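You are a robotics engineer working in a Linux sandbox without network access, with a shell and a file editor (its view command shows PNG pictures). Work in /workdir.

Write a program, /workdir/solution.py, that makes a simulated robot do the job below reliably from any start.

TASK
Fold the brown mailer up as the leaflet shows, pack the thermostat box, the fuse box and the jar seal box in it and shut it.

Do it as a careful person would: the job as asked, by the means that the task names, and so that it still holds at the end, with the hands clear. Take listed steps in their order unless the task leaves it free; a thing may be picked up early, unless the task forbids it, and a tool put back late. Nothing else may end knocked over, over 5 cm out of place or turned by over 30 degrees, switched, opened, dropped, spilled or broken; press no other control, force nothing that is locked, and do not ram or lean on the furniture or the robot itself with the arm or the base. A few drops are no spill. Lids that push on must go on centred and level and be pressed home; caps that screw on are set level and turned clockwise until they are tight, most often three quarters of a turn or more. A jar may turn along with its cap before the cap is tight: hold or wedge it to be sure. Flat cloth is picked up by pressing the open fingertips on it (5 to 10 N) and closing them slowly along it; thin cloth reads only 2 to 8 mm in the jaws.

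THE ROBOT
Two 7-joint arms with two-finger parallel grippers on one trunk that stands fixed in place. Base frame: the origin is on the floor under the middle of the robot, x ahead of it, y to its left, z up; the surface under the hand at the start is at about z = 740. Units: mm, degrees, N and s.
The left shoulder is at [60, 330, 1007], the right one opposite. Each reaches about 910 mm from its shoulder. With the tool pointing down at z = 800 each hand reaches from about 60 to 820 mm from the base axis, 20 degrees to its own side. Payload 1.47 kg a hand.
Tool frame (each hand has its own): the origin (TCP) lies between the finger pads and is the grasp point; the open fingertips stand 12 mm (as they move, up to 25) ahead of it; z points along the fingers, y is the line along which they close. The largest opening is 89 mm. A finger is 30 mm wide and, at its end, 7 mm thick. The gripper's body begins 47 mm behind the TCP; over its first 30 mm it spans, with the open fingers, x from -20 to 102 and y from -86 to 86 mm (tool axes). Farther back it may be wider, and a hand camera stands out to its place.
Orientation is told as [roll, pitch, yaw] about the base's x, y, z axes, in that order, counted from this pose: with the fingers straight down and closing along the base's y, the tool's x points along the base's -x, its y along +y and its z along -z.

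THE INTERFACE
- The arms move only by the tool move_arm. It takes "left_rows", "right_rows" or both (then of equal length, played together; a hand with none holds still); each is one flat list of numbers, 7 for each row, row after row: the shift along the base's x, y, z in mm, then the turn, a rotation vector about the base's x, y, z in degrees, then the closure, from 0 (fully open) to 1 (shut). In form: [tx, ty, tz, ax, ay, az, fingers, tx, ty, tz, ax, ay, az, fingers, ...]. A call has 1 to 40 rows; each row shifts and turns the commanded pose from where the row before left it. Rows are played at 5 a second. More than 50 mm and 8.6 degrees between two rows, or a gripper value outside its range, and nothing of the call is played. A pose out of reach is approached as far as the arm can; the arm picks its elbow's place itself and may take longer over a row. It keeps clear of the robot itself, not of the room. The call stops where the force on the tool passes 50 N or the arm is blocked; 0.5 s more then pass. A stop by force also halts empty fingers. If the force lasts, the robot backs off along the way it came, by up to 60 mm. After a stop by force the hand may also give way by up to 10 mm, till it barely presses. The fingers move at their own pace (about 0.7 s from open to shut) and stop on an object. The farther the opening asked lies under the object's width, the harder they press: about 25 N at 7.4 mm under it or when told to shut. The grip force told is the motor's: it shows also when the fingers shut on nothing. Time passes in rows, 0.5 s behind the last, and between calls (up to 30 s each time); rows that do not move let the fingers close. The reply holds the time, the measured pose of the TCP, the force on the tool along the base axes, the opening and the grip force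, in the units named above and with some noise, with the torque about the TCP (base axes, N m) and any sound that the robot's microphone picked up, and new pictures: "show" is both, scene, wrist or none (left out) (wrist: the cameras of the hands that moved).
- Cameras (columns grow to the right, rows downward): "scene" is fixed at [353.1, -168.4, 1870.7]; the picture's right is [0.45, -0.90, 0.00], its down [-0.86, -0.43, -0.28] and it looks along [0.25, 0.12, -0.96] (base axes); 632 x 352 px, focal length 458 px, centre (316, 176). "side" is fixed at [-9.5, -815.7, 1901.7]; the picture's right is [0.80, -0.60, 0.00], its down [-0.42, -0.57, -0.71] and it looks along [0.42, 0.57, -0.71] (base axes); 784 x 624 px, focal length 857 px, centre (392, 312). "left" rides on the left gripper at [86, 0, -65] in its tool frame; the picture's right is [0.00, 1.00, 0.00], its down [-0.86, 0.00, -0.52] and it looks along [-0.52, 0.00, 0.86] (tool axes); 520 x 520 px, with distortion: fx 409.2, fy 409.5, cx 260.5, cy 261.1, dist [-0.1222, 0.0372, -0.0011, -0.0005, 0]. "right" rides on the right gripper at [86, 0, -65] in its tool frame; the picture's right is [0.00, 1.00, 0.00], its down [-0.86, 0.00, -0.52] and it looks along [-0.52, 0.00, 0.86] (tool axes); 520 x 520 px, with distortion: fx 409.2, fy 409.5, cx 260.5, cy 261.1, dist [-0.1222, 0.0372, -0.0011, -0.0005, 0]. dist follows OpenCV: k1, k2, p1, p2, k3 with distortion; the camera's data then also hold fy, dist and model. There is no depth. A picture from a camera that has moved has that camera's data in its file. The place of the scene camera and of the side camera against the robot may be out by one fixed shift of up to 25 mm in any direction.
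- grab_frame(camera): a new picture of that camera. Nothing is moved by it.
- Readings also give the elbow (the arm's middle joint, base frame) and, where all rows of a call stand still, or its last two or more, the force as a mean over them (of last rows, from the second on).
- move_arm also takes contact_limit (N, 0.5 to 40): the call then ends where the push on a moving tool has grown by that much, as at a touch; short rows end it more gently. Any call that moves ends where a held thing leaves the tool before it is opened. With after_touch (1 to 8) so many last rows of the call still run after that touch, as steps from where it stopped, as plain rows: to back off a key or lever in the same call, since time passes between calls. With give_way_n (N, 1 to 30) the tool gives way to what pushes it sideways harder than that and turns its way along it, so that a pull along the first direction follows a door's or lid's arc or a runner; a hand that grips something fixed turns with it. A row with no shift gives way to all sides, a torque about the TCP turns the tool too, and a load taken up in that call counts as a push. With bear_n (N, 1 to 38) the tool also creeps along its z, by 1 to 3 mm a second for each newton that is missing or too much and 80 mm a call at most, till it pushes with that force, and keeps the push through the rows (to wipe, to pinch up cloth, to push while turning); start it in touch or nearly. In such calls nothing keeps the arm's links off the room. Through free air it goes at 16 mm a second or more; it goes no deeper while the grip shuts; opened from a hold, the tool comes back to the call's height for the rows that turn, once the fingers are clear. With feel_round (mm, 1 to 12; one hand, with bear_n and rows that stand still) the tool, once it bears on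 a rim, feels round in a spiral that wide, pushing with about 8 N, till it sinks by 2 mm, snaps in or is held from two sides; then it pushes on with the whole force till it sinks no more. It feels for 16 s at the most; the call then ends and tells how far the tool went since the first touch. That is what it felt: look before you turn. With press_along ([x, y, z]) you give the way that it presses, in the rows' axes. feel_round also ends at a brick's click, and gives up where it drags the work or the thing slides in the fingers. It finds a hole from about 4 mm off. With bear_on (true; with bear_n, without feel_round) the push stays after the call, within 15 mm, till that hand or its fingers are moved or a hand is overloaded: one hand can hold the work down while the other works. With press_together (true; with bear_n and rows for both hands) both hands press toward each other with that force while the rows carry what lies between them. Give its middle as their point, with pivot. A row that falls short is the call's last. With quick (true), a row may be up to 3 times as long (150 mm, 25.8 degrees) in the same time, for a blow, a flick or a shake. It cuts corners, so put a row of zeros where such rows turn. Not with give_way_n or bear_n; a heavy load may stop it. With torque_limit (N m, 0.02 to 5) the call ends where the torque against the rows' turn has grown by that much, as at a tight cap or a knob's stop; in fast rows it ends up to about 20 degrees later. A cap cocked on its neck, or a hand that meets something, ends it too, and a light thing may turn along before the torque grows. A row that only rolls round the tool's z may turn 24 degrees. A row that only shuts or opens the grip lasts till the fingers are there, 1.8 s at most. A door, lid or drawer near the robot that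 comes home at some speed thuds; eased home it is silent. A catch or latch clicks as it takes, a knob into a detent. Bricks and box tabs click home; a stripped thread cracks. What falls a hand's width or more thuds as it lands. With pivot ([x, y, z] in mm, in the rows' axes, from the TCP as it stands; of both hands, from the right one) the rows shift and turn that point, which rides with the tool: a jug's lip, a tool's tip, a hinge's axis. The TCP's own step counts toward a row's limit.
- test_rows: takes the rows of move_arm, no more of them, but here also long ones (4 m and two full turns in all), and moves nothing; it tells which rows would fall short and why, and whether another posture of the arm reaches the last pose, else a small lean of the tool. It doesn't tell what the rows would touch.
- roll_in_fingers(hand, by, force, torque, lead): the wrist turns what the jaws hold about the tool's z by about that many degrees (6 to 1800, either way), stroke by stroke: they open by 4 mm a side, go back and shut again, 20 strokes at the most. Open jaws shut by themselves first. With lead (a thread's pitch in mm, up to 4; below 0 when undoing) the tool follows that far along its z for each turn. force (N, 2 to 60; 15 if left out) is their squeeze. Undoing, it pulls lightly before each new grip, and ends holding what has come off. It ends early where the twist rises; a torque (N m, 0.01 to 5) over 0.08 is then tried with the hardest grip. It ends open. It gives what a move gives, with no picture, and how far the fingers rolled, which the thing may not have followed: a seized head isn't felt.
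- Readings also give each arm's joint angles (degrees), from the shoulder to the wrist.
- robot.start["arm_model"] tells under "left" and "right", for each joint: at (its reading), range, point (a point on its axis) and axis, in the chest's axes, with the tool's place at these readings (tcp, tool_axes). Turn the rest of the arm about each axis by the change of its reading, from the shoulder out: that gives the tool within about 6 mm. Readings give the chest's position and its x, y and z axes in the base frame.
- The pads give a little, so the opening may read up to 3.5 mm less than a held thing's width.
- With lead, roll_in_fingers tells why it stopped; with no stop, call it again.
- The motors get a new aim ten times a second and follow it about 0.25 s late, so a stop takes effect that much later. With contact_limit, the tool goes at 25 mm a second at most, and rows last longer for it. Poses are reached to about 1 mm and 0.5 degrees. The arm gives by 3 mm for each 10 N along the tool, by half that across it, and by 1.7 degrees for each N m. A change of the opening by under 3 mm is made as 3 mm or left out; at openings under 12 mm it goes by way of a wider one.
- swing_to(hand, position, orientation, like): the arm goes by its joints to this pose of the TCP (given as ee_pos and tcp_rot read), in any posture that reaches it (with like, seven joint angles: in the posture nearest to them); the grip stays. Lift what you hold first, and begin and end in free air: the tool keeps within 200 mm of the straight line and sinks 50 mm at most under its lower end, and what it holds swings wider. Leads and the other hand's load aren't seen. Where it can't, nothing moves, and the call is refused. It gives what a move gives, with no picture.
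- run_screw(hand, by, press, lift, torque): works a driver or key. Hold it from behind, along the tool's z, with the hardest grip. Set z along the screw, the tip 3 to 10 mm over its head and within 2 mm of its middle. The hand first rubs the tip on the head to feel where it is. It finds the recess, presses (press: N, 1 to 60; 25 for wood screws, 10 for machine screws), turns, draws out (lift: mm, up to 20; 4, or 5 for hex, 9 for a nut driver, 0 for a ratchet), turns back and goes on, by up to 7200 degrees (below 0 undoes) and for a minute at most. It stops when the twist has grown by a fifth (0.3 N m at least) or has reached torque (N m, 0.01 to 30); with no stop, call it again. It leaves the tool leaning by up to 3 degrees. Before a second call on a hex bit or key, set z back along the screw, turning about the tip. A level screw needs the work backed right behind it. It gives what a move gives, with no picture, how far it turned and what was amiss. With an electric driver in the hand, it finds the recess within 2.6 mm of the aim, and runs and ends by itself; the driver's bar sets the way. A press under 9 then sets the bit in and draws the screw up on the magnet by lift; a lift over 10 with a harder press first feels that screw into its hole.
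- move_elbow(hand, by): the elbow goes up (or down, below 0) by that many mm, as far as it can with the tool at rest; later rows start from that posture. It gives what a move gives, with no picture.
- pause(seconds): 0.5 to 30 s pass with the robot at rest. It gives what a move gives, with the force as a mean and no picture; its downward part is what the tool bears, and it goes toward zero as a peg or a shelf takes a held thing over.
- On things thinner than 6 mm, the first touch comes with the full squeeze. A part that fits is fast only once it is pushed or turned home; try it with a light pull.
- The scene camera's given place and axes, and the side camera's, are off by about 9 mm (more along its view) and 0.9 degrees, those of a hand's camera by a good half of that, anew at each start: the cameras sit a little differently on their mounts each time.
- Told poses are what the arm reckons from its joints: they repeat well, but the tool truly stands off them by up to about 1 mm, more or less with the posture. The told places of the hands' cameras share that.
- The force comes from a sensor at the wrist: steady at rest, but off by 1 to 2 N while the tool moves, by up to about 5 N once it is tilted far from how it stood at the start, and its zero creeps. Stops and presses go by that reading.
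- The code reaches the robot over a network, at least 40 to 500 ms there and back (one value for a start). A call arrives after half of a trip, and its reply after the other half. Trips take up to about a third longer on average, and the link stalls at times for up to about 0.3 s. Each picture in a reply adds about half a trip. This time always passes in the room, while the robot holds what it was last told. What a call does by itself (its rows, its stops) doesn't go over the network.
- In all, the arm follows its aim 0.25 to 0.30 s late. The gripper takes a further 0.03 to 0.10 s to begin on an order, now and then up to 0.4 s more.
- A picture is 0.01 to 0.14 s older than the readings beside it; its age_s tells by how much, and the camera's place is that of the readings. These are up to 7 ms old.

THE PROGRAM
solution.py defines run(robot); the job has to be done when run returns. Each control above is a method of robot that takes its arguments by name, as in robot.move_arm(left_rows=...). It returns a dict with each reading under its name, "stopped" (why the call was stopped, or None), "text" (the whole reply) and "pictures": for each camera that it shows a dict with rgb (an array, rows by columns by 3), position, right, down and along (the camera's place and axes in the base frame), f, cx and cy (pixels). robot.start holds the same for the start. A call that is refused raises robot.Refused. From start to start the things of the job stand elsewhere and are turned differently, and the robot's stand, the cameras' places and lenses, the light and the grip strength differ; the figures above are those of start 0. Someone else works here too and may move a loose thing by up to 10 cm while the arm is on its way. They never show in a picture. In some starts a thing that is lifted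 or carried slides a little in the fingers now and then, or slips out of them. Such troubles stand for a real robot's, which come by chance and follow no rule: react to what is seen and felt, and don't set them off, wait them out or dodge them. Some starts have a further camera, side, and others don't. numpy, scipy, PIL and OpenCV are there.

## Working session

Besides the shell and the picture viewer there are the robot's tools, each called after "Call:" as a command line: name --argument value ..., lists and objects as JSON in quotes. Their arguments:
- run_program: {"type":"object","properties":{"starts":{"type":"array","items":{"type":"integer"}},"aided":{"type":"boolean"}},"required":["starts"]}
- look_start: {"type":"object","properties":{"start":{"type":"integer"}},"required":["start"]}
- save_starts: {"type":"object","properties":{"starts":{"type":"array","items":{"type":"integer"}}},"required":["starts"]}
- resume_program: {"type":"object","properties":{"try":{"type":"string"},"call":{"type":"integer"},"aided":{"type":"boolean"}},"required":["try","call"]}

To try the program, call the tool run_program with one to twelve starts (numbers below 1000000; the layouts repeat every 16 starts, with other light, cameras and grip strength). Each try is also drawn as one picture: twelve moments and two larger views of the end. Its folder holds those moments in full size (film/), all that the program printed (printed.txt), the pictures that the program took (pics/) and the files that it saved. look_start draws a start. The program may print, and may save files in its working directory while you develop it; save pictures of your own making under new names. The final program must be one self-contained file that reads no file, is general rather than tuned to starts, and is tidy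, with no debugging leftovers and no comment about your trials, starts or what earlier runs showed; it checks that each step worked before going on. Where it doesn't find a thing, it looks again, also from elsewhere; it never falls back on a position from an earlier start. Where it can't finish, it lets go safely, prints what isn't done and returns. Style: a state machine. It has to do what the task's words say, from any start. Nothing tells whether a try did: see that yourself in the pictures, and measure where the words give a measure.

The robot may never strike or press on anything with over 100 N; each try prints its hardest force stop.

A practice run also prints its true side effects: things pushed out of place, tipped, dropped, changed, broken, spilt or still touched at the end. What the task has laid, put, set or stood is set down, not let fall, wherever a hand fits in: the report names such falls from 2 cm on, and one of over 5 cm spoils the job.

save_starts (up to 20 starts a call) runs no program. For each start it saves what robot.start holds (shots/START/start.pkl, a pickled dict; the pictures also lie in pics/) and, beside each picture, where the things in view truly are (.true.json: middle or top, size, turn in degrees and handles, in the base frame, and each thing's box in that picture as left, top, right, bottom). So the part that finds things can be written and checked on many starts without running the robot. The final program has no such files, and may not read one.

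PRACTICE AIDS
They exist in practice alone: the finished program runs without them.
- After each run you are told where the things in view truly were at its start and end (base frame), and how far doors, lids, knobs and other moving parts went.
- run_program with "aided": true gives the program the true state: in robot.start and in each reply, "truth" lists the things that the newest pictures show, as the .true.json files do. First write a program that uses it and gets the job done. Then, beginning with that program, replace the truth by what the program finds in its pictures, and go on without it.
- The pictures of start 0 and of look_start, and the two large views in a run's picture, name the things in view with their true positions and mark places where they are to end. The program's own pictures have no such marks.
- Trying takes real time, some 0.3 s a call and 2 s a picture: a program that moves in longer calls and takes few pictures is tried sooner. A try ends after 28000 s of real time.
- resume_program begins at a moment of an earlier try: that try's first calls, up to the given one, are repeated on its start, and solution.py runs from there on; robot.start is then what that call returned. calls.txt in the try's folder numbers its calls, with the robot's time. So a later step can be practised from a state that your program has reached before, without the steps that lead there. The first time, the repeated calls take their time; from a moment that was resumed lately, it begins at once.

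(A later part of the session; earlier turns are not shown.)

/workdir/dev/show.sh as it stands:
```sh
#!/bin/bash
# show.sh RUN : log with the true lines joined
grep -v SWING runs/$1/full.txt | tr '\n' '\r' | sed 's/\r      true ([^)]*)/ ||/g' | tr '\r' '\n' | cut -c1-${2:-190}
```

```bash
cd /workdir && dev/show.sh 067_start2 | cut -c1-260 | head -70
```

```text
STATE back_wall t=160 #65 
    see p1 sl [560.7 204.5  19.8] err [-1.3  1.5 -0.2] 0.97 
pinch t=188 #77 l [131.4  90.   12. ] F [-1.3 -2.5 -0.2] gap 3.2 
back led t=208 #84 l [-16.9  93.5  42. ] F [-0.6  1.6  5.8] gap 6.1  || B=128 F=84 LID=7 eLB=-9 eLF=-15 wL=-5
    see p4 sr [482.3 196.3  -8.4] err [-0.7  2.3 -0.4] 0.94 B=138/128 LID=-7/7 eLB=0/-8 wL=-33/-5
back 142 t=231 #94 r [ 17.  -23.5  43.7] F [-1.1 -0.6 -1.1] gap 0.0  || B=75 F=83 LI=-6 LID=7 LO=-5 LT=-6 eLF=-15 wL=-2
back 148 t=234 #96 r [ 14.8 -23.8  38.2] F [-0.8 -0.7 -1. ] gap 0.0  || B=75 F=83 LI=-6 LID=7 LO=-5 LT=-6 eLF=-15 wL=-2
back 155 t=236 #98 r [ 12.5 -23.9  32.4] F [-0.7 -0.5 -0.9] gap 0.0  || B=75 F=83 LI=-6 LID=7 LO=-5 LT=-6 eLF=-15 wL=-2
back 161 t=239 #100 r [  9.8 -23.7  27.4] F [-0.5 -0.6 -1. ] gap 0.0  || B=75 F=83 LI=-6 LID=7 LO=-5 LT=-6 eLF=-15 wL=-2
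back eased t=242 #102 r [ 18.  -23.9  45.4] F [-0.9 -0.6 -1.3] gap 0.0  || B=75 F=83 LI=-6 LID=7 LO=-5 LT=-6 eLF=-15 wL=-2
late pinch t=247 #105 l [16.2 93.5 38.8] F [-0.2  0.4  0. ] gap 0.0 ['heard: thud', 'heard: thud']
pinch t=249 #106 l [16.2 93.5 38.8] F [-0.2  0.5  0. ] gap 0.0 
back wall: the left hand has not got the card
The mailer is folded, packed and shut.
```

```bash
cd /workdir && wc -l src/*.py && cat src/e_fold.py
```

```text
  135 src/a_geometry.py
  273 src/b_hands.py
  171 src/c_1fit.py
  133 src/c_2eyes.py
  106 src/c_3eyes.py
  173 src/d_job.py
  199 src/e_fold.py
  135 src/f_pack.py
   86 src/g_lid.py
  218 src/h_states.py
 1629 total


# ---------------------------------------------------------------------------------- the tray

UPRIGHT = 72.0

# The back wall's fold, with the lid's and the wing's that keep the hand clear of the rest.
BACK_ARC = [(0, 0, 42), (30, 2, 35), (60, 2, 22), (90, -5, 5), (112, -14, -8), (130, -6, -22),
            (142, -8, -34), (153, -14, -42)]

# Where the inner finger's tip goes to raise a straight side wall or a curled one, and then to
# roll it in: v, w, lean, opening.
RAISE_STRAIGHT = [(196, 11, 50, 0), (188, 47, 50, 0), (166, 76, 50, 0), (139, 93, 50, 0), (112, 102, 50, 0),
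                  (86, 102, 50, 0), (70, 96, 45, 0), (63, 90, 33, 58)]
RAISE_CURLED = [(150, 80, 50, 70), (100, 80, 45, 70), (66, 79, 35, 66)]
ROLL_IN = [(55, 76, 26, 60), (51, 62, 24, 58), (52, 49, 19, 50), (58, 38, 10, 42), (67, 29, 2, 33),
           (78, 26, 0, 22)]

# The folds of a side wall's outer half, top and inner half: flat, raised, curled and home.
SIDE_PARTS = 'outer', 'top', 'inner'
SIDE_FOLDS = [(0, 0, 0), (25, 0, 0), (47, 0, 0), (49, 30, 3), (51, 57, 37), (90, 94, 85)]


def round_wall(side, v, w, lean, gap):
    """The pose of a hand that reaches round a side wall, by the tip of its inner finger."""
    axes = turn(U, -side * lean) @ upright(180, 180, 20)
    return drawn_back(pad_on(vec(0, side * v, w), axes, gap, side * V), 5)


class Folding(Moves):
    """Set the tray up. Card springs back, so each crease is bent well past where it is to stay."""

    def crease_front_wall(self, hand):
        """Get under the front wall beyond the table's edge and push it over with shut fingers."""
        def push(angle):
            reach = 58.7 if angle < 50 else np.interp(angle, [50, 90], [41.7, 45.0])
            point = panel_point('front', {'front': angle}, -49 - reach, -25, -CARD / 2)
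            return back_on(point, upright(90, 180, 40), U, 17 if angle < 50 else 0)

        below = shifted(push(0), -10 * W)
        hand.travel(shifted(below, vec(-25, 0, 50)), 120)
        hand.move(shifted(below, -25 * U), below, step=8)
        hand.tare()
        hand.move(*[push(angle) for angle in np.arange(0, 151, 5.0)], hold=2)
        for _ in range(8):
            u, _, w = hand.measured.tip
            missing = azimuth((u + 49, w - CARD / 2)) - 30.5
            self.note(f'front {153 - missing:.0f}', hand)  # DEV
            if missing < 2 or np.linalg.norm(hand.force) > 30:
                break
            hand.shift(vec(0.45, 0, -0.9) * min(missing, 5), step=1.5, hold=2)
        hand.move(*[push(angle) for angle in np.arange(140, 59, -10.0)])
        hand.shift(vec(-15, 0, 60))
        self.eyes.state.update({'front': 86.0, ('front ear', LEFT): -18.0, ('front ear', RIGHT): -18.0})

    def scoop_wing(self, hand, holder):
        """Get a finger under the left wing, raise it and pinch it."""
        wing, lying = ('wing', LEFT), self.eyes.fold('back') < 12
        axes, shift = panel_pose('lid', {} if lying else self.eyes.state)
        tool = panel_pose(wing, {wing: 42})[0] @ upright(180, 90, 90)

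        def at(point, gap=50.0):
            return pad_on(axes @ point + shift, axes @ tool, gap, axes @ -V)

        level = holder.pose
        hand.travel(at(vec(132, 146, 25 if lying else 0)), 100)
        if lying:
            holder.move(turned(level, U, 8, vec(0, -93, 0)), step=3, hold=1)
        hand.move(*[at(vec(132, v, 8 if lying else -4)) for v in (140, 104)], step=6)
        if lying:
            holder.move(level, step=3)
        under = panel_point(wing, {wing: 42}, 132, 95, -CARD / 2)
        hand.move(at(under), at(under, 14.0), step=4)
        self.pinch(hand, at(panel_point(wing, {wing: 42}, 132, 95), 0.0))

    def crease_back_wall(self, hand, holder):
        """Lead the back wall over by the lid's wing, and press it down toward the bottom."""
        def grip(wall):
            lid, flap = along(BACK_ARC, wall)
            folds = {'back': wall, 'lid': lid, ('wing', LEFT): flap}
            axes = panel_pose(('wing', LEFT), folds)[0] @ upright(180, 90, 90)
            return Pose(panel_point(('wing', LEFT), folds, 132, 95), axes, 0.0)

        def arc(first, last, off=0.0):
            return [shifted(grip(wall), off) for wall in np.linspace(first, last, int(abs(last - first) / 4) + 2)[1:]]

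        hand.tare()
        self.scoop_wing(hand, holder)
        hand.move(*arc(self.eyes.fold('back'), 100), shifted(grip(108), vec(-8, 0, 2)), hold=1)
        require(hand.opening > 1.2, 'the wing has slipped out of the fingers')
        hand.bear(-W, 10.0, hold=5)
        self.let_go(holder)
        holder.shift(-50 * U)
        hand.bear(-W, 12.0, *arc(108, 144, hand.pose.tip - grip(108).tip), hold=3)
        self.note('back led', hand, True)  # DEV
        self.eyes.state.update({'back': 140.0, 'lid': -3.0, ('wing', LEFT): -34.0})
        self.look(holder, unsure=[[{'back': wall, 'lid': lid} for wall in range(125, 156, 5) for lid in (-10, 0)]])
        self.flatten_back_wall(holder, hand)
        hand.move(*arc(144, 90, hand.pose.tip - grip(144).tip), hold=1)
        self.release(hand, 40.0, 70.0)
        self.eyes.state.update({'back': 88.0, 'lid': -7.0, ('wing', LEFT): -6.0})

    def flatten_back_wall(self, hand, leader):
        """Take the leaning back wall over from the leading hand, press it down and hand it back."""
        axes = upright(-105, -105, 33)
        corner = -15 * axes[:, 0] - FINGER_END * U
        top = panel_point('back', self.eyes.state, 102, -36, -CARD / 2)
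        hand.travel(Pose(top - corner + 10 * W, axes, 0.0), 150)
        hand.tare()
        require(hand.touch(-20 * W, 5.0, step=2.5), 'the back wall is not under the fingers')
        leader.take_measured_pose()
        taken, led = hand.pose, leader.pose
        hand.shift(vec(-3, 0, -6), step=2.0)
        self.release(leader, 50.0, 60.0)
        for _ in range(16):
            u, _, w = hand.measured.tip + corner
            missing = 162 - azimuth((u - 49, w - CARD))
            self.note(f'back {162 - missing:.0f}', hand, True)  # DEV
            if missing < 1 or np.linalg.norm(hand.force) > 40:
                break
            hand.shift(vec(-0.4, 0, -0.9) * np.clip(missing, 3, 6), step=2.0, hold=2)
        hand.move(shifted(taken, vec(-2, 0, -4)), step=4)
        self.note('back eased', hand, True)  # DEV
        leader.move(led._replace(gap=50.0), step=12)
        self.pinch(leader, led)
        hand.lift_off(vec(20, 0, 70))
        hand.shift(vec(0, -200, 40))
        self.note('back handed', leader, True)  # DEV

    def fold_ear(self, hand, end):
        """Sweep an ear round its hinge with one finger and squeeze it to its wall."""
        way = 1 if end == 'back' else -1
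        out = hand.side * (112 if end == 'back' else 90)
        axes = upright(out, out, 58)

        def at(inward, outward, gap=50.0):
            corner = vec(way * (49 - inward), hand.side * (90 + outward), 0)
            tip = pad_on(corner - 15 * axes[:, 0], axes, gap, way * U).tip
            return Pose(vec(*tip[:2], 20), axes, gap)

        cos, sin = cos_sin(min(self.eyes.fold((end + ' ear', hand.side)), -10))
        first = 46 * sin - 27
        hand.travel(at(first, 58), 20 if hand.pose.tip[2] < 40 else 90)
        hand.move(at(first, 46 * cos - 19), step=15)
        hand.move(at(-14, 27), at(6, 21), at(17, 11), at(21, 0), step=7, hold=4)
        bent = hand.force
        hand.move(at(21, -24), step=7)
        hand.move(at(11, -24, 20.0 if end == 'back' else 13.0), step=4, hold=3)
        hand.move(at(21, -24), step=6, hold=1)
        hand.move(at(21, 8), at(10, 64), step=15, hold=4)
        print('   ear', end, bent - hand.force)  # DEV
        require(hand.side * (bent - hand.force)[1] > 0.4, f'the {end} ear was not felt')
        self.eyes.state[end + ' ear', hand.side] = 85.0

    def roll_side_wall(self, hand, holder):
        """Raise a side wall and roll its inner half in over the ears."""
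        side = hand.side
        if self.eyes.fold(('top', side)) > 45:
            raising = [round_wall(side, *key) for key in RAISE_CURLED]
            hand.travel(raising[0], 110)
        else:
            raising, level = [round_wall(side, *key) for key in RAISE_STRAIGHT], holder.pose
            hand.travel(shifted(raising[0], vec(0, side * 40, 25)), 110)
            holder.move(turned(level, U, side * 10, vec(0, -side * 94, 0)), step=3, hold=1)
            hand.move(shifted(raising[0], side * 30 * V), raising[0], step=8)
            holder.move(level, step=3)
        hand.move(*raising[1:], *[round_wall(side, *key) for key in ROLL_IN], step=6, hold=1)

    def lock_side_wall(self, hand):
        """Squeeze a rolled side wall and press it down till its tab clicks into the bottom."""
        side, heard = hand.side, len(self.rig.sounds)
        shut, pivot = round_wall(side, 90, 26, 0, 0), vec(0, side * 95, 26)
        for _ in range(3):
            if hand.pose.tip[2] > 50:
                hand.travel(drawn_back(shut._replace(gap=30.0), 55), 90)
                hand.move(shut._replace(gap=30.0), step=12)
            hand.move(shut, step=4, hold=3)
            for _ in range(3):
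                # Rolling the jaws lifts the inner half, so that its tab slides on over the bottom.
                hand.move(turned(shut, U, -side * 10, pivot), step=3, hold=2)
                hand.move(turned(shut, U, side * 5, pivot), step=3, hold=2)
                self.note('rolled', hand, True)  # DEV
                if hand.opening < 12.5:
                    break
            require(6 < hand.opening < 12.5, 'the inner wall does not lie against the outer one')
            self.release(hand, 30.0, 55.0)
            hand.move(Pose(vec(-4, side * 87, 76), shut.axes, 0.0), hold=2)
            self.note('released', hand, True)  # DEV
            hand.tare()
            require(hand.touch(-20 * W, 3.0), 'the side wall does not stand')
            self.note('touched', hand, True)  # DEV
            hand.bear(-W, 18.0, hold=6)
            self.note('pressed', hand, True)  # DEV
            hand.lift_off(40 * W)
            self.note('lifted', hand, True)  # DEV
            if any('click' in sound for sound in self.rig.sounds[heard:]):
                self.eyes.state.update({(part, side): 90.0 for part in SIDE_PARTS + ('front ear', 'back ear')})
                return
        raise StepFailed('the side wall does not click home')
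```

```bash
cd /workdir && sed -n '/def crease_back_wall/,/def fold_ear/p' src_ok3/e_fold.py; cat src/b_hands.py
```

```text
    def crease_back_wall(self, hand, holder):
        """Lead the back wall over by the lid's wing, and press it down toward the bottom."""
        def grip(wall):
            lid, flap = along(BACK_ARC, wall)
            folds = {'back': wall, 'lid': lid, ('wing', LEFT): flap}
            axes = panel_pose(('wing', LEFT), folds)[0] @ upright(180, 90, 90)
            return Pose(panel_point(('wing', LEFT), folds, 132, 95), axes, 0.0)

        def arc(first, last, off=0.0):
            return [shifted(grip(wall), off) for wall in np.linspace(first, last, int(abs(last - first) / 4) + 2)[1:]]

        def wall_fold():
            tip, axes, _ = hand.measured
            hinge = tip + axes @ vec(-24.5, 0.8 * hand.force @ axes[:, 1], 14)
            return 180 - np.degrees(np.arcsin(min((hinge[2] - CARD / 2) / 58.5, 1)))

        hand.tare()
        self.scoop_wing(hand, holder)
        hand.move(*arc(self.eyes.fold('back'), 100), shifted(grip(108), vec(-8, 0, 2)), hold=1)
        require(hand.opening > 1.2, 'the wing has slipped out of the fingers')
        hand.bear(-W, 10.0, hold=5)
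        self.let_go(holder)
        holder.shift(-50 * U)
        hand.move(*arc(112, 152, vec(-10, 0, -6)), hold=2)
        for _ in range(8):
            self.note(f'back {wall_fold():.0f}', hand)  # DEV
            if wall_fold() > 162 or np.linalg.norm(hand.force) > 32:
                break
            hand.shift(vec(-2, 0, -5) if wall_fold() < 147 else vec(-4, 0, -3), step=1.5, hold=2)
        self.note('back pressed', hand, True)  # DEV
        slid = (hand.measured.tip - grip(160).tip) * (U + V)
        hand.move(*arc(152, 90, slid), hold=1)
        self.release(hand, 40.0, 70.0)
        self.rig.frame = Frame(*self.rig.frame.to_base(slid), self.rig.frame.heading)
        self.eyes.state.update({'back': 88.0, 'lid': -7.0, ('wing', LEFT): -6.0, ('back ear', LEFT): -30.0})

    def fold_ear(self, hand, end):


# ---------------------------------------------------------------------------------- the hands

FULL_GAP = 88.7
FINGER_END = 6.5
Pose = namedtuple('Pose', 'tip axes gap')
Pose.__doc__ = """The middle between the fingertips, the tool's axes and the opening."""


def tip_ahead(gap):
    """How far the fingertips stand ahead of the TCP at an opening."""
    return np.sqrt(55.0 ** 2 - (gap / 2 - 8.6) ** 2) - 30.0


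def gripper_blocks(gap):
    """The ranges along the tool's axes of blocks that hold body, camera, fingers and their links."""
    half, tip = gap / 2, tip_ahead(gap)
    blocks = [((-58, 38), (-56, 56), (-150, -45)), ((0, 112), (-22, 22), (-110, -60))]
    for s in (LEFT, RIGHT):
        blocks += [((-17, 17), (s * (half - 2), s * (half + 15)), (tip - 48, tip + 2)),
                   ((-20, 20), (s * (half + 5), s * (half + 46)), (tip - 85, tip - 38))]
    return np.sort(blocks, axis=2)


def meets(pose, points):
    """Whether the gripper at a pose would touch any of the points."""
    local = (points - pose.tip) @ pose.axes + vec(0, 0, tip_ahead(pose.gap))
    return any(((local > block[:, 0] - 3) & (local < block[:, 1] + 3)).all(1).any()
               for block in gripper_blocks(pose.gap))


def pad_on(point, axes, gap, push, depth=0.0):
    """The pose with the pad that faces along push on the point, that deep behind its tip."""
    facing = axes[:, 1] * np.sign(axes[:, 1] @ push)
    return Pose(point + facing * gap / 2 + axes[:, 2] * depth, axes, gap)


def back_on(point, axes, push, depth=0.0):
    """The pose of the shut fingers with the back of one on the point, that deep behind its tip."""
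    facing = axes[:, 1] * np.sign(axes[:, 1] @ push)
    return Pose(point - facing * FINGER_END + axes[:, 2] * depth, axes, 0.0)


def shifted(pose, by):
    return pose._replace(tip=pose.tip + by)


def turned(pose, axis, angle, about=(0.0, 0.0, 0.0)):
    spin = turn(axis, angle)
    return Pose(spin @ (pose.tip - about) + about, spin @ pose.axes, pose.gap)


def drawn_back(pose, by):
    return shifted(pose, -by * pose.axes[:, 2])


class Rig:
    """The robot, its latest reply and the frame in which poses are told."""

    def __init__(self, robot):
        self.robot = robot
        self.reply = robot.start
        self.frame = Frame(0, 0, TABLE, 0)
        self.left = Hand(self, 'left', LEFT)
        self.right = Hand(self, 'right', RIGHT)
        self.sounds = []

    def play(self, rows, **options):
        """Play rows for one hand or both. Returns why they ended early, or None, and in which row."""
        count = len(next(iter(rows.values())))
        for first in range(0, count, 40):
            flat = {hand.name + '_rows': [float(x) for row in its[first:first + 40] for x in row]
                    for hand, its in rows.items()}
            self.reply = self.robot.move_arm(**flat, **options)
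            text = self.reply['text']
            self.sounds += [line for line in text.split('\n') if line.startswith('heard')]
            ended = self.reply['stopped'] or ('out of reach' if 'out of reach' in text else None)
            if ended:
                for hand in rows:
                    hand.take_measured_pose()
                row = re.search(r'row (\d+)', ended)
                return ended, first + (int(row.group(1)) if row else 1)
        return None, count


class Hand:
    """One arm. It keeps the commanded pose, from which the rows of the next move start."""

    def __init__(self, rig, name, side):
        self.rig, self.name, self.side = rig, name, side
        self.shoulder = vec(60, side * 330, 1007)
        self.take_measured_pose()
        self.gap = self.opening if self.opening > 4 else 0.0
        self.zero = np.zeros(3)
        self.holds = 0

    def reading(self, what):
        return np.array(self.rig.reply[f'{self.name}_{what}'], float)

    def measured_axes(self):
        return Rotation.from_euler('xyz', self.reading('tcp_rot'), True).as_matrix() @ FINGERS_DOWN

    def take_measured_pose(self):
        self.tcp, self.axes = self.reading('ee_pos'), self.measured_axes()

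    def in_frame(self, tcp, axes):
        frame = self.rig.frame
        tip = frame.from_base(tcp + tip_ahead(self.gap) * axes[:, 2])
        return Pose(tip, frame.axes.T @ axes, self.gap)

    @property
    def pose(self):
        return self.in_frame(self.tcp, self.axes)

    @property
    def measured(self):
        return self.in_frame(self.reading('ee_pos'), self.measured_axes())

    @property
    def opening(self):
        return float(min(self.reading('finger_gap'), FULL_GAP))

    @property
    def force(self):
        """The force on the tool, counted from the last call of tare."""
        return (self.reading('wrist_force') - self.zero) @ self.rig.frame.axes

    def solids(self):
        """Convex solids in the base frame that hold the arm and its gripper."""
        tcp, axes = self.reading('ee_pos'), self.measured_axes()
        solids = [tcp + np.array(list(itertools.product(*block))) @ axes.T for block in gripper_blocks(self.opening)]
        ball = np.array([unit(way) for way in itertools.product((-1, 0, 1), repeat=3) if any(way)])
        joints = [self.shoulder, self.reading('elbow'), tcp - 250 * axes[:, 2], tcp - 150 * axes[:, 2]]
        for a, b, radius in zip(joints, joints[1:], (65, 82, 56)):
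            solids += [centre + radius * ball for centre in np.linspace(a, b, 7)]
        return solids

    def tare(self):
        self.wait(0.4)
        self.zero = self.reading('wrist_force')

    def rows(self, poses, step, hold=0, spin_step=8.0):
        """Rows that lead through the poses, and how many of them each pose took."""
        frame, rows, taken = self.rig.frame, [], []
        for pose in poses:
            axes = frame.axes @ pose.axes
            tcp = frame.to_base(pose.tip) - tip_ahead(pose.gap) * axes[:, 2]
            shift = tcp - self.tcp
            spin = Rotation.from_matrix(axes @ self.axes.T).as_rotvec(degrees=True)
            n = int(np.ceil(max(np.linalg.norm(shift) / step, np.linalg.norm(spin) / spin_step,
                                abs(pose.gap - self.gap) / 22.0, 1) - 1e-6))
            for gap in np.linspace(self.gap, pose.gap, n + 1)[1:]:
                rows.append([*shift / n, *spin / n, np.clip(1 - gap / FULL_GAP, 0, 1)])
            taken.append(n)
            self.tcp, self.axes, self.gap = tcp, axes, pose.gap
        rows += [[0] * 6 + [np.clip(1 - self.gap / FULL_GAP, 0, 1)]] * hold
        return rows, taken

    def try_move(self, *poses, step=45.0, hold=0, **options):
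        """Go through the poses. Returns why the move ended early, or None.

        The robot also stops when a flap that only brushed the jaws leaves them: that is no reason.
        """
        for _ in range(4):
            rows, taken = self.rows(poses, step, hold)
            ended, played = self.rig.play({self: rows}, **options)
            if self.holds or 'left the tool' not in (ended or ''):
                break
            poses = poses[min(np.searchsorted(np.cumsum(taken), played), len(poses) - 1):]
        return ended

    def move(self, *poses, **options):
        ended = self.try_move(*poses, **options)
        if ended:
            raise StepFailed(f'the {self.name} hand stopped: {ended}')

    def shift(self, by, **options):
        self.move(shifted(self.pose, by), **options)

    def lift_off(self, by):
        """Leave a pressed place."""
        self.shift(by, hold=1)
        self.take_measured_pose()

    def wait(self, seconds, **options):
        self.move(hold=int(np.ceil(seconds * 5)), **options)

    def set_gap(self, gap):
        self.move(self.pose._replace(gap=gap), hold=2)

    def touch(self, way, force=3.0, step=1.5):
        """Feel along a way. Returns whether something was met."""
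        ended = self.try_move(shifted(self.pose, way), step=step, contact_limit=force)
        if ended == 'out of reach':
            raise StepFailed(f'the {self.name} hand cannot reach')
        return ended is not None

    def bear(self, way, force, *poses, **options):
        """Press along a way with a force, while going through the poses if there are any."""
        way = self.rig.frame.axes @ unit(way)
        self.move(*poses, bear_n=force, press_along=[float(x) for x in way], **options)
        give = force * (0.15 + 0.15 * (way @ self.axes[:, 2]) ** 2)
        self.tcp = self.tcp + way * (way @ (self.reading('ee_pos') - self.tcp) + give)

    def lean_and_roll(self, pose):
        """A pose's lean as a rotation vector, and its roll from where the wrist has its stop."""
        frame = self.rig.frame
        back = -pose.axes[:, 2]
        across = np.cross(W, back)
        lean = across / max(np.linalg.norm(across), 1e-9) * np.arccos(np.clip(back[2], -1, 1))
        level = Rotation.from_rotvec(-lean).as_matrix() @ pose.axes
        wrist = pose.tip + 250 * back - frame.from_base(self.shoulder)
        return lean, azimuth(wrist) + (azimuth(-level[:, 0]) - azimuth(wrist)) % 360

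    def way_to(self, goal, height):
        """Poses that lead to the goal over the given height, the wrist rolling the way it can."""
        start = self.pose
        a = vec(*start.tip[:2], max(height, start.tip[2]))
        b = vec(*goal.tip[:2], max(height, goal.tip[2]))
        (lean_a, roll_a), (lean_b, roll_b) = self.lean_and_roll(start), self.lean_and_roll(goal)
        roll_b += 360 * np.round((self.bearing(start) - self.bearing(goal)
                                  + wrap(self.bearing(goal) - self.bearing(start))) / 360)
        count = int(np.ceil(max(np.linalg.norm(b - a) / 38, 1,
                                (abs(roll_b - roll_a) + np.degrees(np.linalg.norm(lean_b - lean_a))) / 7.8)))
        poses = [start._replace(tip=a)]
        for k in np.linspace(0, 1, count + 1)[1:]:
            lean = Rotation.from_rotvec(lean_a + k * (lean_b - lean_a)).as_matrix()
            poses.append(Pose(a + k * (b - a), lean @ upright(roll_a + k * (roll_b - roll_a)),
                              start.gap + k * (goal.gap - start.gap)))
        return poses + [goal]

    def bearing(self, pose):
        """The azimuth of the wrist as seen from the shoulder."""
        return azimuth(pose.tip - 250 * pose.axes[:, 2] - self.rig.frame.from_base(self.shoulder))

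    def travel(self, goal, height=0.0):
        """Go to a pose in free air, and make up for what is left between it and the hand."""
        self.move(*self.way_to(goal, height), hold=2)
        self.take_measured_pose()
        if np.linalg.norm(self.pose.tip - goal.tip) > 1.0:
            self.move(goal, hold=1)

    def wander(self, goal, height):
        """Go toward a pose that need not be met, as far as the arm reaches."""
        if np.linalg.norm(self.pose.tip - goal.tip) < 10 and np.allclose(self.pose.axes, goal.axes, atol=0.1):
            return
        ended = self.try_move(*self.way_to(goal, height), hold=2)
        if ended not in (None, 'out of reach'):
            raise StepFailed(f'the {self.name} hand stopped: {ended}')
        self.take_measured_pose()

    def unwind(self):
        """Turn the shoulder's joints back, with the tool at rest, if they have wound up."""
        joints, robot = self.reading('joint angles'), self.rig.robot
        bearing = self.bearing(self.pose) + self.rig.frame.heading
        if abs(joints[0] - bearing) < 60 and abs(joints[2]) < 60:
            return
        try:
            self.rig.reply = robot.swing_to(
                hand=self.name, position=self.reading('ee_pos').tolist(),
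                orientation=self.reading('tcp_rot').tolist(), like=[float(bearing), 10.0, 0.0, *joints[3:].tolist()])
        except robot.Refused as refusal:
            print(f'the {self.name} arm keeps its posture: {refusal}')
        self.take_measured_pose()

    def reaches(self, poses):
        """Whether the arm could go through the poses."""
        state = self.tcp, self.axes, self.gap
        rows, _ = self.rows(poses[:-2][::int(np.ceil(len(poses) / 18))] + poses[-2:], 400.0, spin_step=90.0)
        self.tcp, self.axes, self.gap = state
        reply = self.rig.robot.test_rows(**{self.name + '_rows': [float(x) for row in rows for x in row]})
        return 'every row is in reach' in reply['text']
```

```bash
cd /workdir && cat src/a_geometry.py src/d_job.py src/h_states.py
```

```text
"""Fold a FEFCO 0427 mailer, pack three small boxes into it and shut it.

Places are given in the mailer's frame unless told otherwise: u runs from the front wall to the
back wall, v to the left and w up from the table, with the origin under the middle of the bottom.
Units are mm, degrees and N.
"""
import itertools
import re
from collections import Counter, namedtuple

import cv2
import numpy as np
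from scipy import ndimage, optimize
from scipy.spatial.transform import Rotation


class StepFailed(Exception):
    """A step of the job did not work."""


# ---------------------------------------------------------------------------------- geometry

U, V, W = np.eye(3)
FINGERS_DOWN = np.diag([-1.0, 1.0, -1.0])
LEFT, RIGHT = 1, -1
TABLE = 740.0


def vec(*parts):
    return np.array(parts, float)


def unit(a):
    return np.asarray(a, float) / np.linalg.norm(a)


def cos_sin(angle):
    return np.cos(np.radians(angle)), np.sin(np.radians(angle))


def wrap(angle, period=360.0):
    return (angle + period / 2) % period - period / 2


def azimuth(a):
    return np.degrees(np.arctan2(a[1], a[0]))


def turn(axis, angle):
    return Rotation.from_rotvec(unit(axis) * np.radians(angle)).as_matrix()


def upright(yaw, toward=0.0, lean=0.0):
    """Tool axes for fingers that point down, the gripper's body leaning toward an azimuth."""
    c, s = cos_sin(toward)
    return turn((-s, c, 0), lean) @ turn(W, yaw) @ FINGERS_DOWN


class Frame:
    """An upright frame that stands on the table."""

    def __init__(self, x, y, z, heading):
        self.origin = vec(x, y, z)
        self.heading = wrap(heading)
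        self.axes = turn(W, heading)

    def to_base(self, points):
        return np.asarray(points, float) @ self.axes.T + self.origin

    def from_base(self, points):
        return (np.asarray(points, float) - self.origin) @ self.axes


# ---------------------------------------------------------------------------------- the blank

CARD = 2.8
Panel = namedtuple('Panel', 'parent hinge outward outline')


def rectangle(u0, u1, v0, v1):
    return [(u0, v0), (u1, v0), (u1, v1), (u0, v1)]


def blank_panels():
    """The panels of the flat blank. Each folds upward about a line across its outward way."""
    ear = [(52, 90), (52, 133), (55, 136), (88, 136), (103, 111), (103.5, 90)]
    wing = [(108.5, 83), (110, 92), (116, 103), (124, 112), (134, 121), (145, 128), (154, 132.5),
            (174, 132.5), (178, 131), (192.5, 92), (194.5, 83)]
    inner = [(-46, 158), (-43.5, 215), (43.5, 215), (46, 158)]
    tuck = [(202.5, -78.3), (237, -78.3), (250, -73), (255, -60), (255, 60), (250, 73),
            (237, 78.3), (202.5, 78.3)]
    panels = {
        'bottom': Panel(None, None, None, rectangle(-49, 49, -93, 93)),
        'front': Panel('bottom', (-49, 0), -U, rectangle(-107.7, -49, -90, 90)),
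        'back': Panel('bottom', (49, 0), U, rectangle(49, 107.5, -90, 90)),
        'lid': Panel('back', (107.5, 0), U, rectangle(107.5, 202.5, -83, 83)),
        'tuck': Panel('lid', (202.5, 0), U, tuck),
    }
    for s in (LEFT, RIGHT):
        def side_panel(parent, hinge, outline, way=1):
            return Panel(parent, (0, s * hinge), s * V, [(way * u, s * v) for u, v in outline])
        panels['front ear', s] = side_panel('front', 90, ear, -1)
        panels['back ear', s] = side_panel('back', 90, ear)
        panels['outer', s] = side_panel('bottom', 93, rectangle(-51, 51, 93, 151.3))
        panels['top', s] = side_panel(('outer', s), 151.3, rectangle(-46, 46, 151.3, 158))
        panels['inner', s] = side_panel(('top', s), 158, inner)
        panels['wing', s] = side_panel('lid', 81, wing)
    return panels


PANELS = blank_panels()


def panel_pose(name, folds):
    """The turn and the shift that take a panel from the flat blank to its folded place."""
    panel = PANELS[name]
    if panel.parent is None:
        return np.eye(3), np.zeros(3)
    axes, shift = panel_pose(panel.parent, folds)
    hinge = vec(*panel.hinge, CARD / 2)
    fold = turn(np.cross(panel.outward, W), folds.get(name, 0.0))
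    return axes @ fold, shift + axes @ (hinge - fold @ hinge)


def panel_point(name, folds, u, v, above=0.0):
    """Where a point of the flat blank lies once it is folded; above is from the card's middle."""
    axes, shift = panel_pose(name, folds)
    return axes @ vec(u, v, CARD / 2 + above) + shift


# ---------------------------------------------------------------------------------- the contents

Kind = namedtuple('Kind', 'length width height slot')
ITEMS = {'thermostat box': Kind(76, 28, 17, 5), 'fuse box': Kind(46, 34, 16, 46),
         'jar seal box': Kind(50, 44, 16, -41)}


# ---------------------------------------------------------------------------------- shared moves

def along(stops, at):
    """Interpolate a table whose first column rises."""
    stops = np.array(stops, float)
    return [np.interp(at, stops[:, 0], column) for column in stops.T[1:]]


def require(condition, complaint):
    if not condition:
        raise StepFailed(complaint)


BLANK_RIM = np.vstack(MAILER.placed({'x': 0, 'y': 0, 'z': 0, 'heading': 0})[0])
TRAY_RIM = prism([(-52, -96), (52, -122), (52, 122), (-52, 96)], 0, 0, 10.0)[0]


class Moves:
    """What all steps need: to look, to hold the mailer and to slide it over the table."""

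    def __init__(self, robot):
        self.rig = Rig(robot)
        self.left, self.right = self.rig.left, self.rig.right
        self.eyes = Eyes(self.rig)
        self.holding = {}

    def other(self, hand):
        return self.right if hand is self.left else self.left

    def park(self, hand):
        frame = self.rig.frame
        tip = frame.from_base(vec(420, hand.side * 540, TABLE + 250))
        hand.wander(Pose(tip, frame.axes.T @ upright(180 + 90 * hand.side), FULL_GAP), 230)

    def look(self, *hands, unsure=()):
        """Look at the mailer from its sides with these hands, and from farther off if need be."""
        for distance, lean in ((400, 65), (500, 40)):
            for hand in hands:
                out = 96 if hand is self.left else -112
                hand.wander(looking_at(vec(25, 0, 50), upright(out, out, lean), distance), 130)
                hand.unwind()
            if self.eyes.locate(*hands, unsure=unsure):
                return
        raise StepFailed('the mailer was not recognised')

    def approach(self, hand, pose, height):
        """Go to a pose near the mailer, and go after it if it has been moved meanwhile."""
        for _ in range(3):
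            hand.travel(pose, height)
            require(self.eyes.locate(hand), 'the mailer is not where it was')
            if np.linalg.norm(hand.pose.tip - pose.tip) < 6:
                return hand.move(pose)
            hand.move(drawn_back(hand.pose, 50))
            self.look(hand)
        raise StepFailed('the mailer keeps moving')

    def pinch(self, hand, pose, layers=1):
        """Shut the fingers at a pose, and make sure that they hold so many layers of card."""
        def got_it():
            return abs(hand.opening - 3.1 * layers) < 0.9 + 0.9 * layers

        hand.move(pose._replace(gap=0.0), step=4, hold=3)
        if not got_it():
            self.note('late pinch', hand)  # DEV
            hand.wait(1.0)
        self.note('pinch', hand)  # DEV
        require(got_it(), f'the {hand.name} hand has not got the card')

    def release(self, hand, gap=36.0, by=45.0):
        hand.move(hand.pose._replace(gap=gap), hold=1)
        hand.move(drawn_back(hand.pose, by))

    def let_go(self, hand):
        """Let go of the wall that a hand holds, if any, and make room on its side."""
        wall = self.holding.pop(hand, None)
        if wall:
            self.release(hand)
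            hand.shift(vec(-40, hand.side * 140, 40))

    def hold_front_wall(self, hand):
        """Pinch the front wall from the front and set it upright."""
        def grip(fold, gap=0.0):
            axes = turn(W, -hand.side * 22) @ upright(180 + 90 * hand.side, 180, 90)
            return Pose(panel_point('front', {'front': fold}, -79, hand.side * 30),
                        panel_pose('front', {'front': fold})[0] @ axes, gap)

        if self.holding.get(hand) == 'front':
            return
        fold = np.clip(self.eyes.fold('front'), 70, 90)
        self.approach(hand, drawn_back(grip(fold, 46.0), 55), 85)
        hand.move(grip(fold, 46.0), step=12)
        self.pinch(hand, grip(fold))
        hand.move(*[grip(angle) for angle in np.linspace(fold, 89, 4)[1:]], hold=1)
        self.holding[hand] = 'front'
        self.eyes.state['front'] = 88.0

    def hold_side_wall(self, hand):
        if self.holding.get(hand) == 'side':
            return
        self.let_go(hand)
        grip = Pose(vec(-6, hand.side * 89.6, 45), upright(180, 180, 40), 36.0)
        self.approach(hand, drawn_back(grip, 60), 0)
        hand.move(grip, step=12)
        self.pinch(hand, grip, 3)
        self.holding[hand] = 'side'

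    def hand_over(self, hand):
        """Have this hand, and it alone, hold the front wall."""
        self.let_go(self.other(hand))
        self.hold_front_wall(hand)

    def clear_place(self, x, y, heading, rim, margin):
        """The first place from this one leftward at which a rim keeps off the board."""
        board = self.eyes.board
        while board and distance_to(board, Frame(x, y, TABLE, heading).to_base(rim)).min() < margin:
            y += 5
        return x, y, heading

    def edge_place(self):
        """Where the front wall stands out over the table's edge."""
        return self.clear_place(self.eyes.edge + 67, 200, 12, BLANK_RIM, 15)

    def folding_place(self, heading):
        return self.clear_place(max(555, self.eyes.edge + 66), 205, heading, BLANK_RIM, 32)

    def packing_place(self):
        return self.clear_place(max(570, self.eyes.edge + 62), 115, 3, TRAY_RIM, 28)

    def way_of_mailer(self, hand, x, y, heading, step):
        """The poses of a hand that takes the mailer along to a place."""
        frame = self.rig.frame
        spin, goal = wrap(heading - frame.heading), frame.from_base(vec(x, y, TABLE))
        count = int(np.ceil(max(np.linalg.norm(goal) / step, 3.5 * abs(spin) / step, 1)))
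        return [shifted(turned(hand.pose, W, k * spin), k * goal) for k in np.linspace(0, 1, count + 1)[1:]]

    def lies_at(self, x, y, heading, within=7.0):
        frame = self.rig.frame
        return (np.hypot(*(frame.origin[:2] - (x, y))) < within
                and abs(wrap(frame.heading - heading)) < within / 2)

    def carry(self, hand, x, y, heading):
        """Slide the mailer over the table by the wall that the hand holds."""
        if not self.lies_at(x, y, heading):
            hand.move(*self.way_of_mailer(hand, x, y, heading, 12), hold=1)
            self.rig.frame = Frame(x, y, TABLE, heading)
        require(hand.opening > 1.2, f'the wall has slipped out of the {hand.name} hand')

    def drag(self, hand, x, y, heading):
        """Slide the flat blank with the open fingertips pressed on it, first clear of the board."""
        self.approach(hand, Pose(vec(15, 145, 25), upright(180), FULL_GAP), 100)
        require(hand.touch(-30 * W, 3.0, step=2.5), 'the card is not under the fingers')
        hand.bear(-W, 18.0, hold=5)
        frame = self.rig.frame
        for place in ((frame.origin[0], max(y, frame.origin[1]), frame.heading), (x, y, heading)):
            if not self.lies_at(*place):
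                hand.bear(-W, 18.0, *self.way_of_mailer(hand, *place, 8), hold=2)
                lag = (hand.pose.tip - hand.measured.tip) * (U + V)
                hand.bear(-W, 18.0, shifted(hand.pose, lag), hold=2)
                self.rig.frame = Frame(*place[:2], TABLE, place[2])
        hand.lift_off(60 * W)

    def pin(self, hand):
        """Press the bottom on the table with the shut fingertips and keep it so."""
        self.approach(hand, Pose(vec(22, 35, 25), upright(180, 90, 30), 0.0), 60)
        hand.tare()
        require(hand.touch(-30 * W, 4.0, step=2.5), 'the bottom is not under the fingers')
        for _ in range(2):
            hand.bear(-W, 22.0, hold=4)
            hand.shift(0.7 * hand.force * (U + V), step=2.0)
        hand.bear(-W, 22.0, hold=4, bear_on=True)
        self.note('pin', hand)  # DEV


# ---------------------------------------------------------------------------------- the job

class Job(Folding, Packing, Closing):
    """The state machine. Each state does one step, checks it and names the state to follow."""

    def __init__(self, robot):
        super().__init__(robot)
        self.packed = set()

    def run(self, state='survey'):
        tries, failed = Counter(), False
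        while state != 'done':
            tries[state, len(self.packed)] += 1
            if tries[state, len(self.packed)] > (7 if state == 'pack' else 4):
                self.back_off()
                print(f"Not done: {state.replace('_', ' ')} and the steps after it.")
                return
            try:
                self.note('STATE ' + state)  # DEV
                if failed and state != 'survey':
                    self.look(self.left, self.right, unsure=self.at_stake(state))
                state, failed = getattr(self, state)(), False
            except (StepFailed, self.rig.robot.Refused) as trouble:
                print(f"{state.replace('_', ' ')}: {trouble}")
                failed = True
                self.back_off()
        print('The mailer is folded, packed and shut.')

    def at_stake(self, state):
        """For each part that a state folds, the sets of folds that it may have."""
        side = LEFT if 'left' in state else RIGHT
        if state.endswith('_side'):
            return [[{(part, side): fold for part, fold in zip(SIDE_PARTS, folds)} for folds in SIDE_FOLDS]]
        if state.endswith('_ears'):
            return [[{('back ear', side): fold} for fold in (-60, -45, -30, -15, 0, 20, 45, 85)]]
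        names = {'front_wall': ['front'], 'back_wall': ['back', ('wing', LEFT)], 'tuck': ['tuck'],
                 'wing': [('wing', side)], 'shut': ['lid', 'tuck']}
        return [[{name: fold} for fold in np.arange(-10, 101, 5.0)]
                for word, its in names.items() if word in state for name in its]

    def back_off(self):
        """Let go of everything and take both hands out of the way."""
        for hand in (self.right, self.left):
            try:
                hand.take_measured_pose()
                if hand.holds and abs(hand.opening - hand.holds) < 4:
                    hand.touch(-hand.pose.tip[2] * W, 3.0, step=3.0)
                hand.holds = 0
                hand.try_move(hand.pose._replace(gap=min(hand.opening + 20, FULL_GAP)), hold=1)
                hand.try_move(drawn_back(hand.pose, 70), step=15)
                self.park(hand)
            except (StepFailed, self.rig.robot.Refused) as trouble:
                print(f'backing off: {trouble}')
        self.holding.clear()

    def check(self, state, *hands):
        """Look at the folds that a state has changed."""
        self.look(*hands, unsure=self.at_stake(state))

    def stands(self, name, angle=UPRIGHT):
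        return self.eyes.fold(name) > angle

    def survey(self):
        eyes = self.eyes
        if not eyes.find_blank(eyes.view('scene')):
            self.park(self.left)
            self.park(self.right)
            if not eyes.find_blank(eyes.view('scene')):
                self.left.wander(looking_at(vec(30, 0, 0), upright(60), 520), 230)
                require(eyes.find_blank(eyes.view('left')), 'the blank was not found')
        views = []
        for hand, rolls, lean in ((self.left, (40, 120, 200), 15), (self.right, (285, 185, 85), 25)):
            target = vec(50, hand.side * 60, 0)
            outward = azimuth(target - self.rig.frame.from_base(hand.shoulder))
            for roll in rolls:
                hand.wander(looking_at(target, upright(outward + roll, outward + 180, lean), 340), 150)
                views.append(eyes.view(hand.name))
            self.park(hand)
        eyes.calibrate(views + [eyes.view('scene')])
        return 'slide_to_edge'

    def slide_to_edge(self):
        for within in (6, 6, 9):
            if self.lies_at(*self.edge_place(), within):
                break
            self.drag(self.left, *self.edge_place())
            self.look(self.left)
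        require(self.lies_at(*self.edge_place(), 12), "the blank does not follow to the table's edge")
        return 'front_wall'

    def front_wall(self):
        if not self.stands('front'):
            self.look(self.left, self.right)
            self.pin(self.left)
            if not self.lies_at(*self.edge_place(), 14):
                self.left.lift_off(70 * W)
                return 'slide_to_edge'
            self.crease_front_wall(self.right)
            self.check('front_wall', self.right)
            require(self.stands('front'), 'the front wall has sprung back')
            self.hold_front_wall(self.right)
            self.left.lift_off(70 * W)
            self.left.travel(Pose(vec(100, 200, 100), upright(180), 50.0))
        return 'back_wall'

    def back_wall(self):
        if not self.stands('back', 80):
            self.hand_over(self.right)
            self.carry(self.right, *self.folding_place(20))
            self.look(self.left)
            self.crease_back_wall(self.left, self.right)
            self.check('back_wall', self.left, self.right)
            require(self.stands('back', 80), 'the back wall has sprung back')
        return 'right_ears'

    def ears(self, hand):
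        holder = self.other(hand)
        self.hand_over(holder)
        self.carry(holder, *self.folding_place(15))
        self.check(hand.name + '_ears', hand)
        for end in ('back', 'front'):
            if not self.stands((end + ' ear', hand.side), 55):
                self.fold_ear(hand, end)
        self.check(hand.name + '_ears', hand)
        require(self.stands(('back ear', hand.side), 55), 'the back ear has sprung back')

    def right_ears(self):
        self.ears(self.right)
        return 'left_ears'

    def left_ears(self):
        self.ears(self.left)
        return 'left_side'

    def side(self, hand):
        holder = self.other(hand)
        if self.holding.get(holder) != 'front':
            self.hand_over(holder)
            self.carry(holder, *self.folding_place(15))
        self.look(hand)
        if not self.stands(('outer', hand.side), 82):
            self.roll_side_wall(hand, holder)
        self.lock_side_wall(hand)
        self.check(hand.name + '_side', hand)
        require(self.stands(('outer', hand.side), 82), 'the side wall has sprung back')

    def left_side(self):
        self.side(self.left)
        return 'right_side'

    def right_side(self):
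        self.side(self.right)
        return 'slide_to_boxes'

    def slide_to_boxes(self):
        self.hand_over(self.left)
        self.carry(self.left, *self.packing_place())
        self.let_go(self.left)
        self.look(self.left, self.right)
        return 'pack'

    def pack(self):
        """Put one small box into the tray, or first to a place where it can be taken across."""
        boxes = self.find_boxes([name for name in ITEMS if name not in self.packed])
        self.packed |= {name for name, box in boxes.items() if self.in_tray(box)}
        waiting = {name: box for name, box in boxes.items() if name not in self.packed}
        if waiting:
            grip = self.choose_grip(waiting)
            if not self.pick(grip, waiting.pop(grip.name)):
                print(f'pack: the {grip.name} is not where it was seen')
            elif grip.across:
                self.put_in(grip.name, grip.lean)
                self.packed.add(grip.name)
            else:
                self.bring_nearer(grip.lean, [frame_of(box).origin for box in waiting.values()])
        return 'pack' if len(self.packed) < len(ITEMS) else 'tuck'

    def tuck(self):
        if not self.stands('tuck', 50):
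            self.hold_side_wall(self.left)
            self.look(self.right)
            self.crease_tuck(self.right)
            self.check('tuck', self.right)
            require(self.stands('tuck', 50), 'the tuck flap has sprung back')
        return 'right_wing'

    def wing(self, hand):
        if not self.stands(('wing', hand.side), 78):
            self.hold_side_wall(self.other(hand))
            self.let_go(hand)
            self.look(hand)
            self.fold_wing(hand)
            self.check(hand.name + '_wing', hand)
            require(self.stands(('wing', hand.side), 78), 'the wing has sprung back')

    def right_wing(self):
        self.wing(self.right)
        return 'left_wing'

    def left_wing(self):
        self.wing(self.left)
        return 'shut'

    def shut(self):
        self.let_go(self.right)
        self.look(self.left, self.right)
        if not self.stands('lid', 66):
            self.lead_lid_in(self.left)
        self.press_lid(self.left)
        self.check('shut', self.left, self.right)
        require(self.stands('lid', 76), 'the lid does not stay shut')
        return 'done'


def run(robot):
    Job(robot).run()
```

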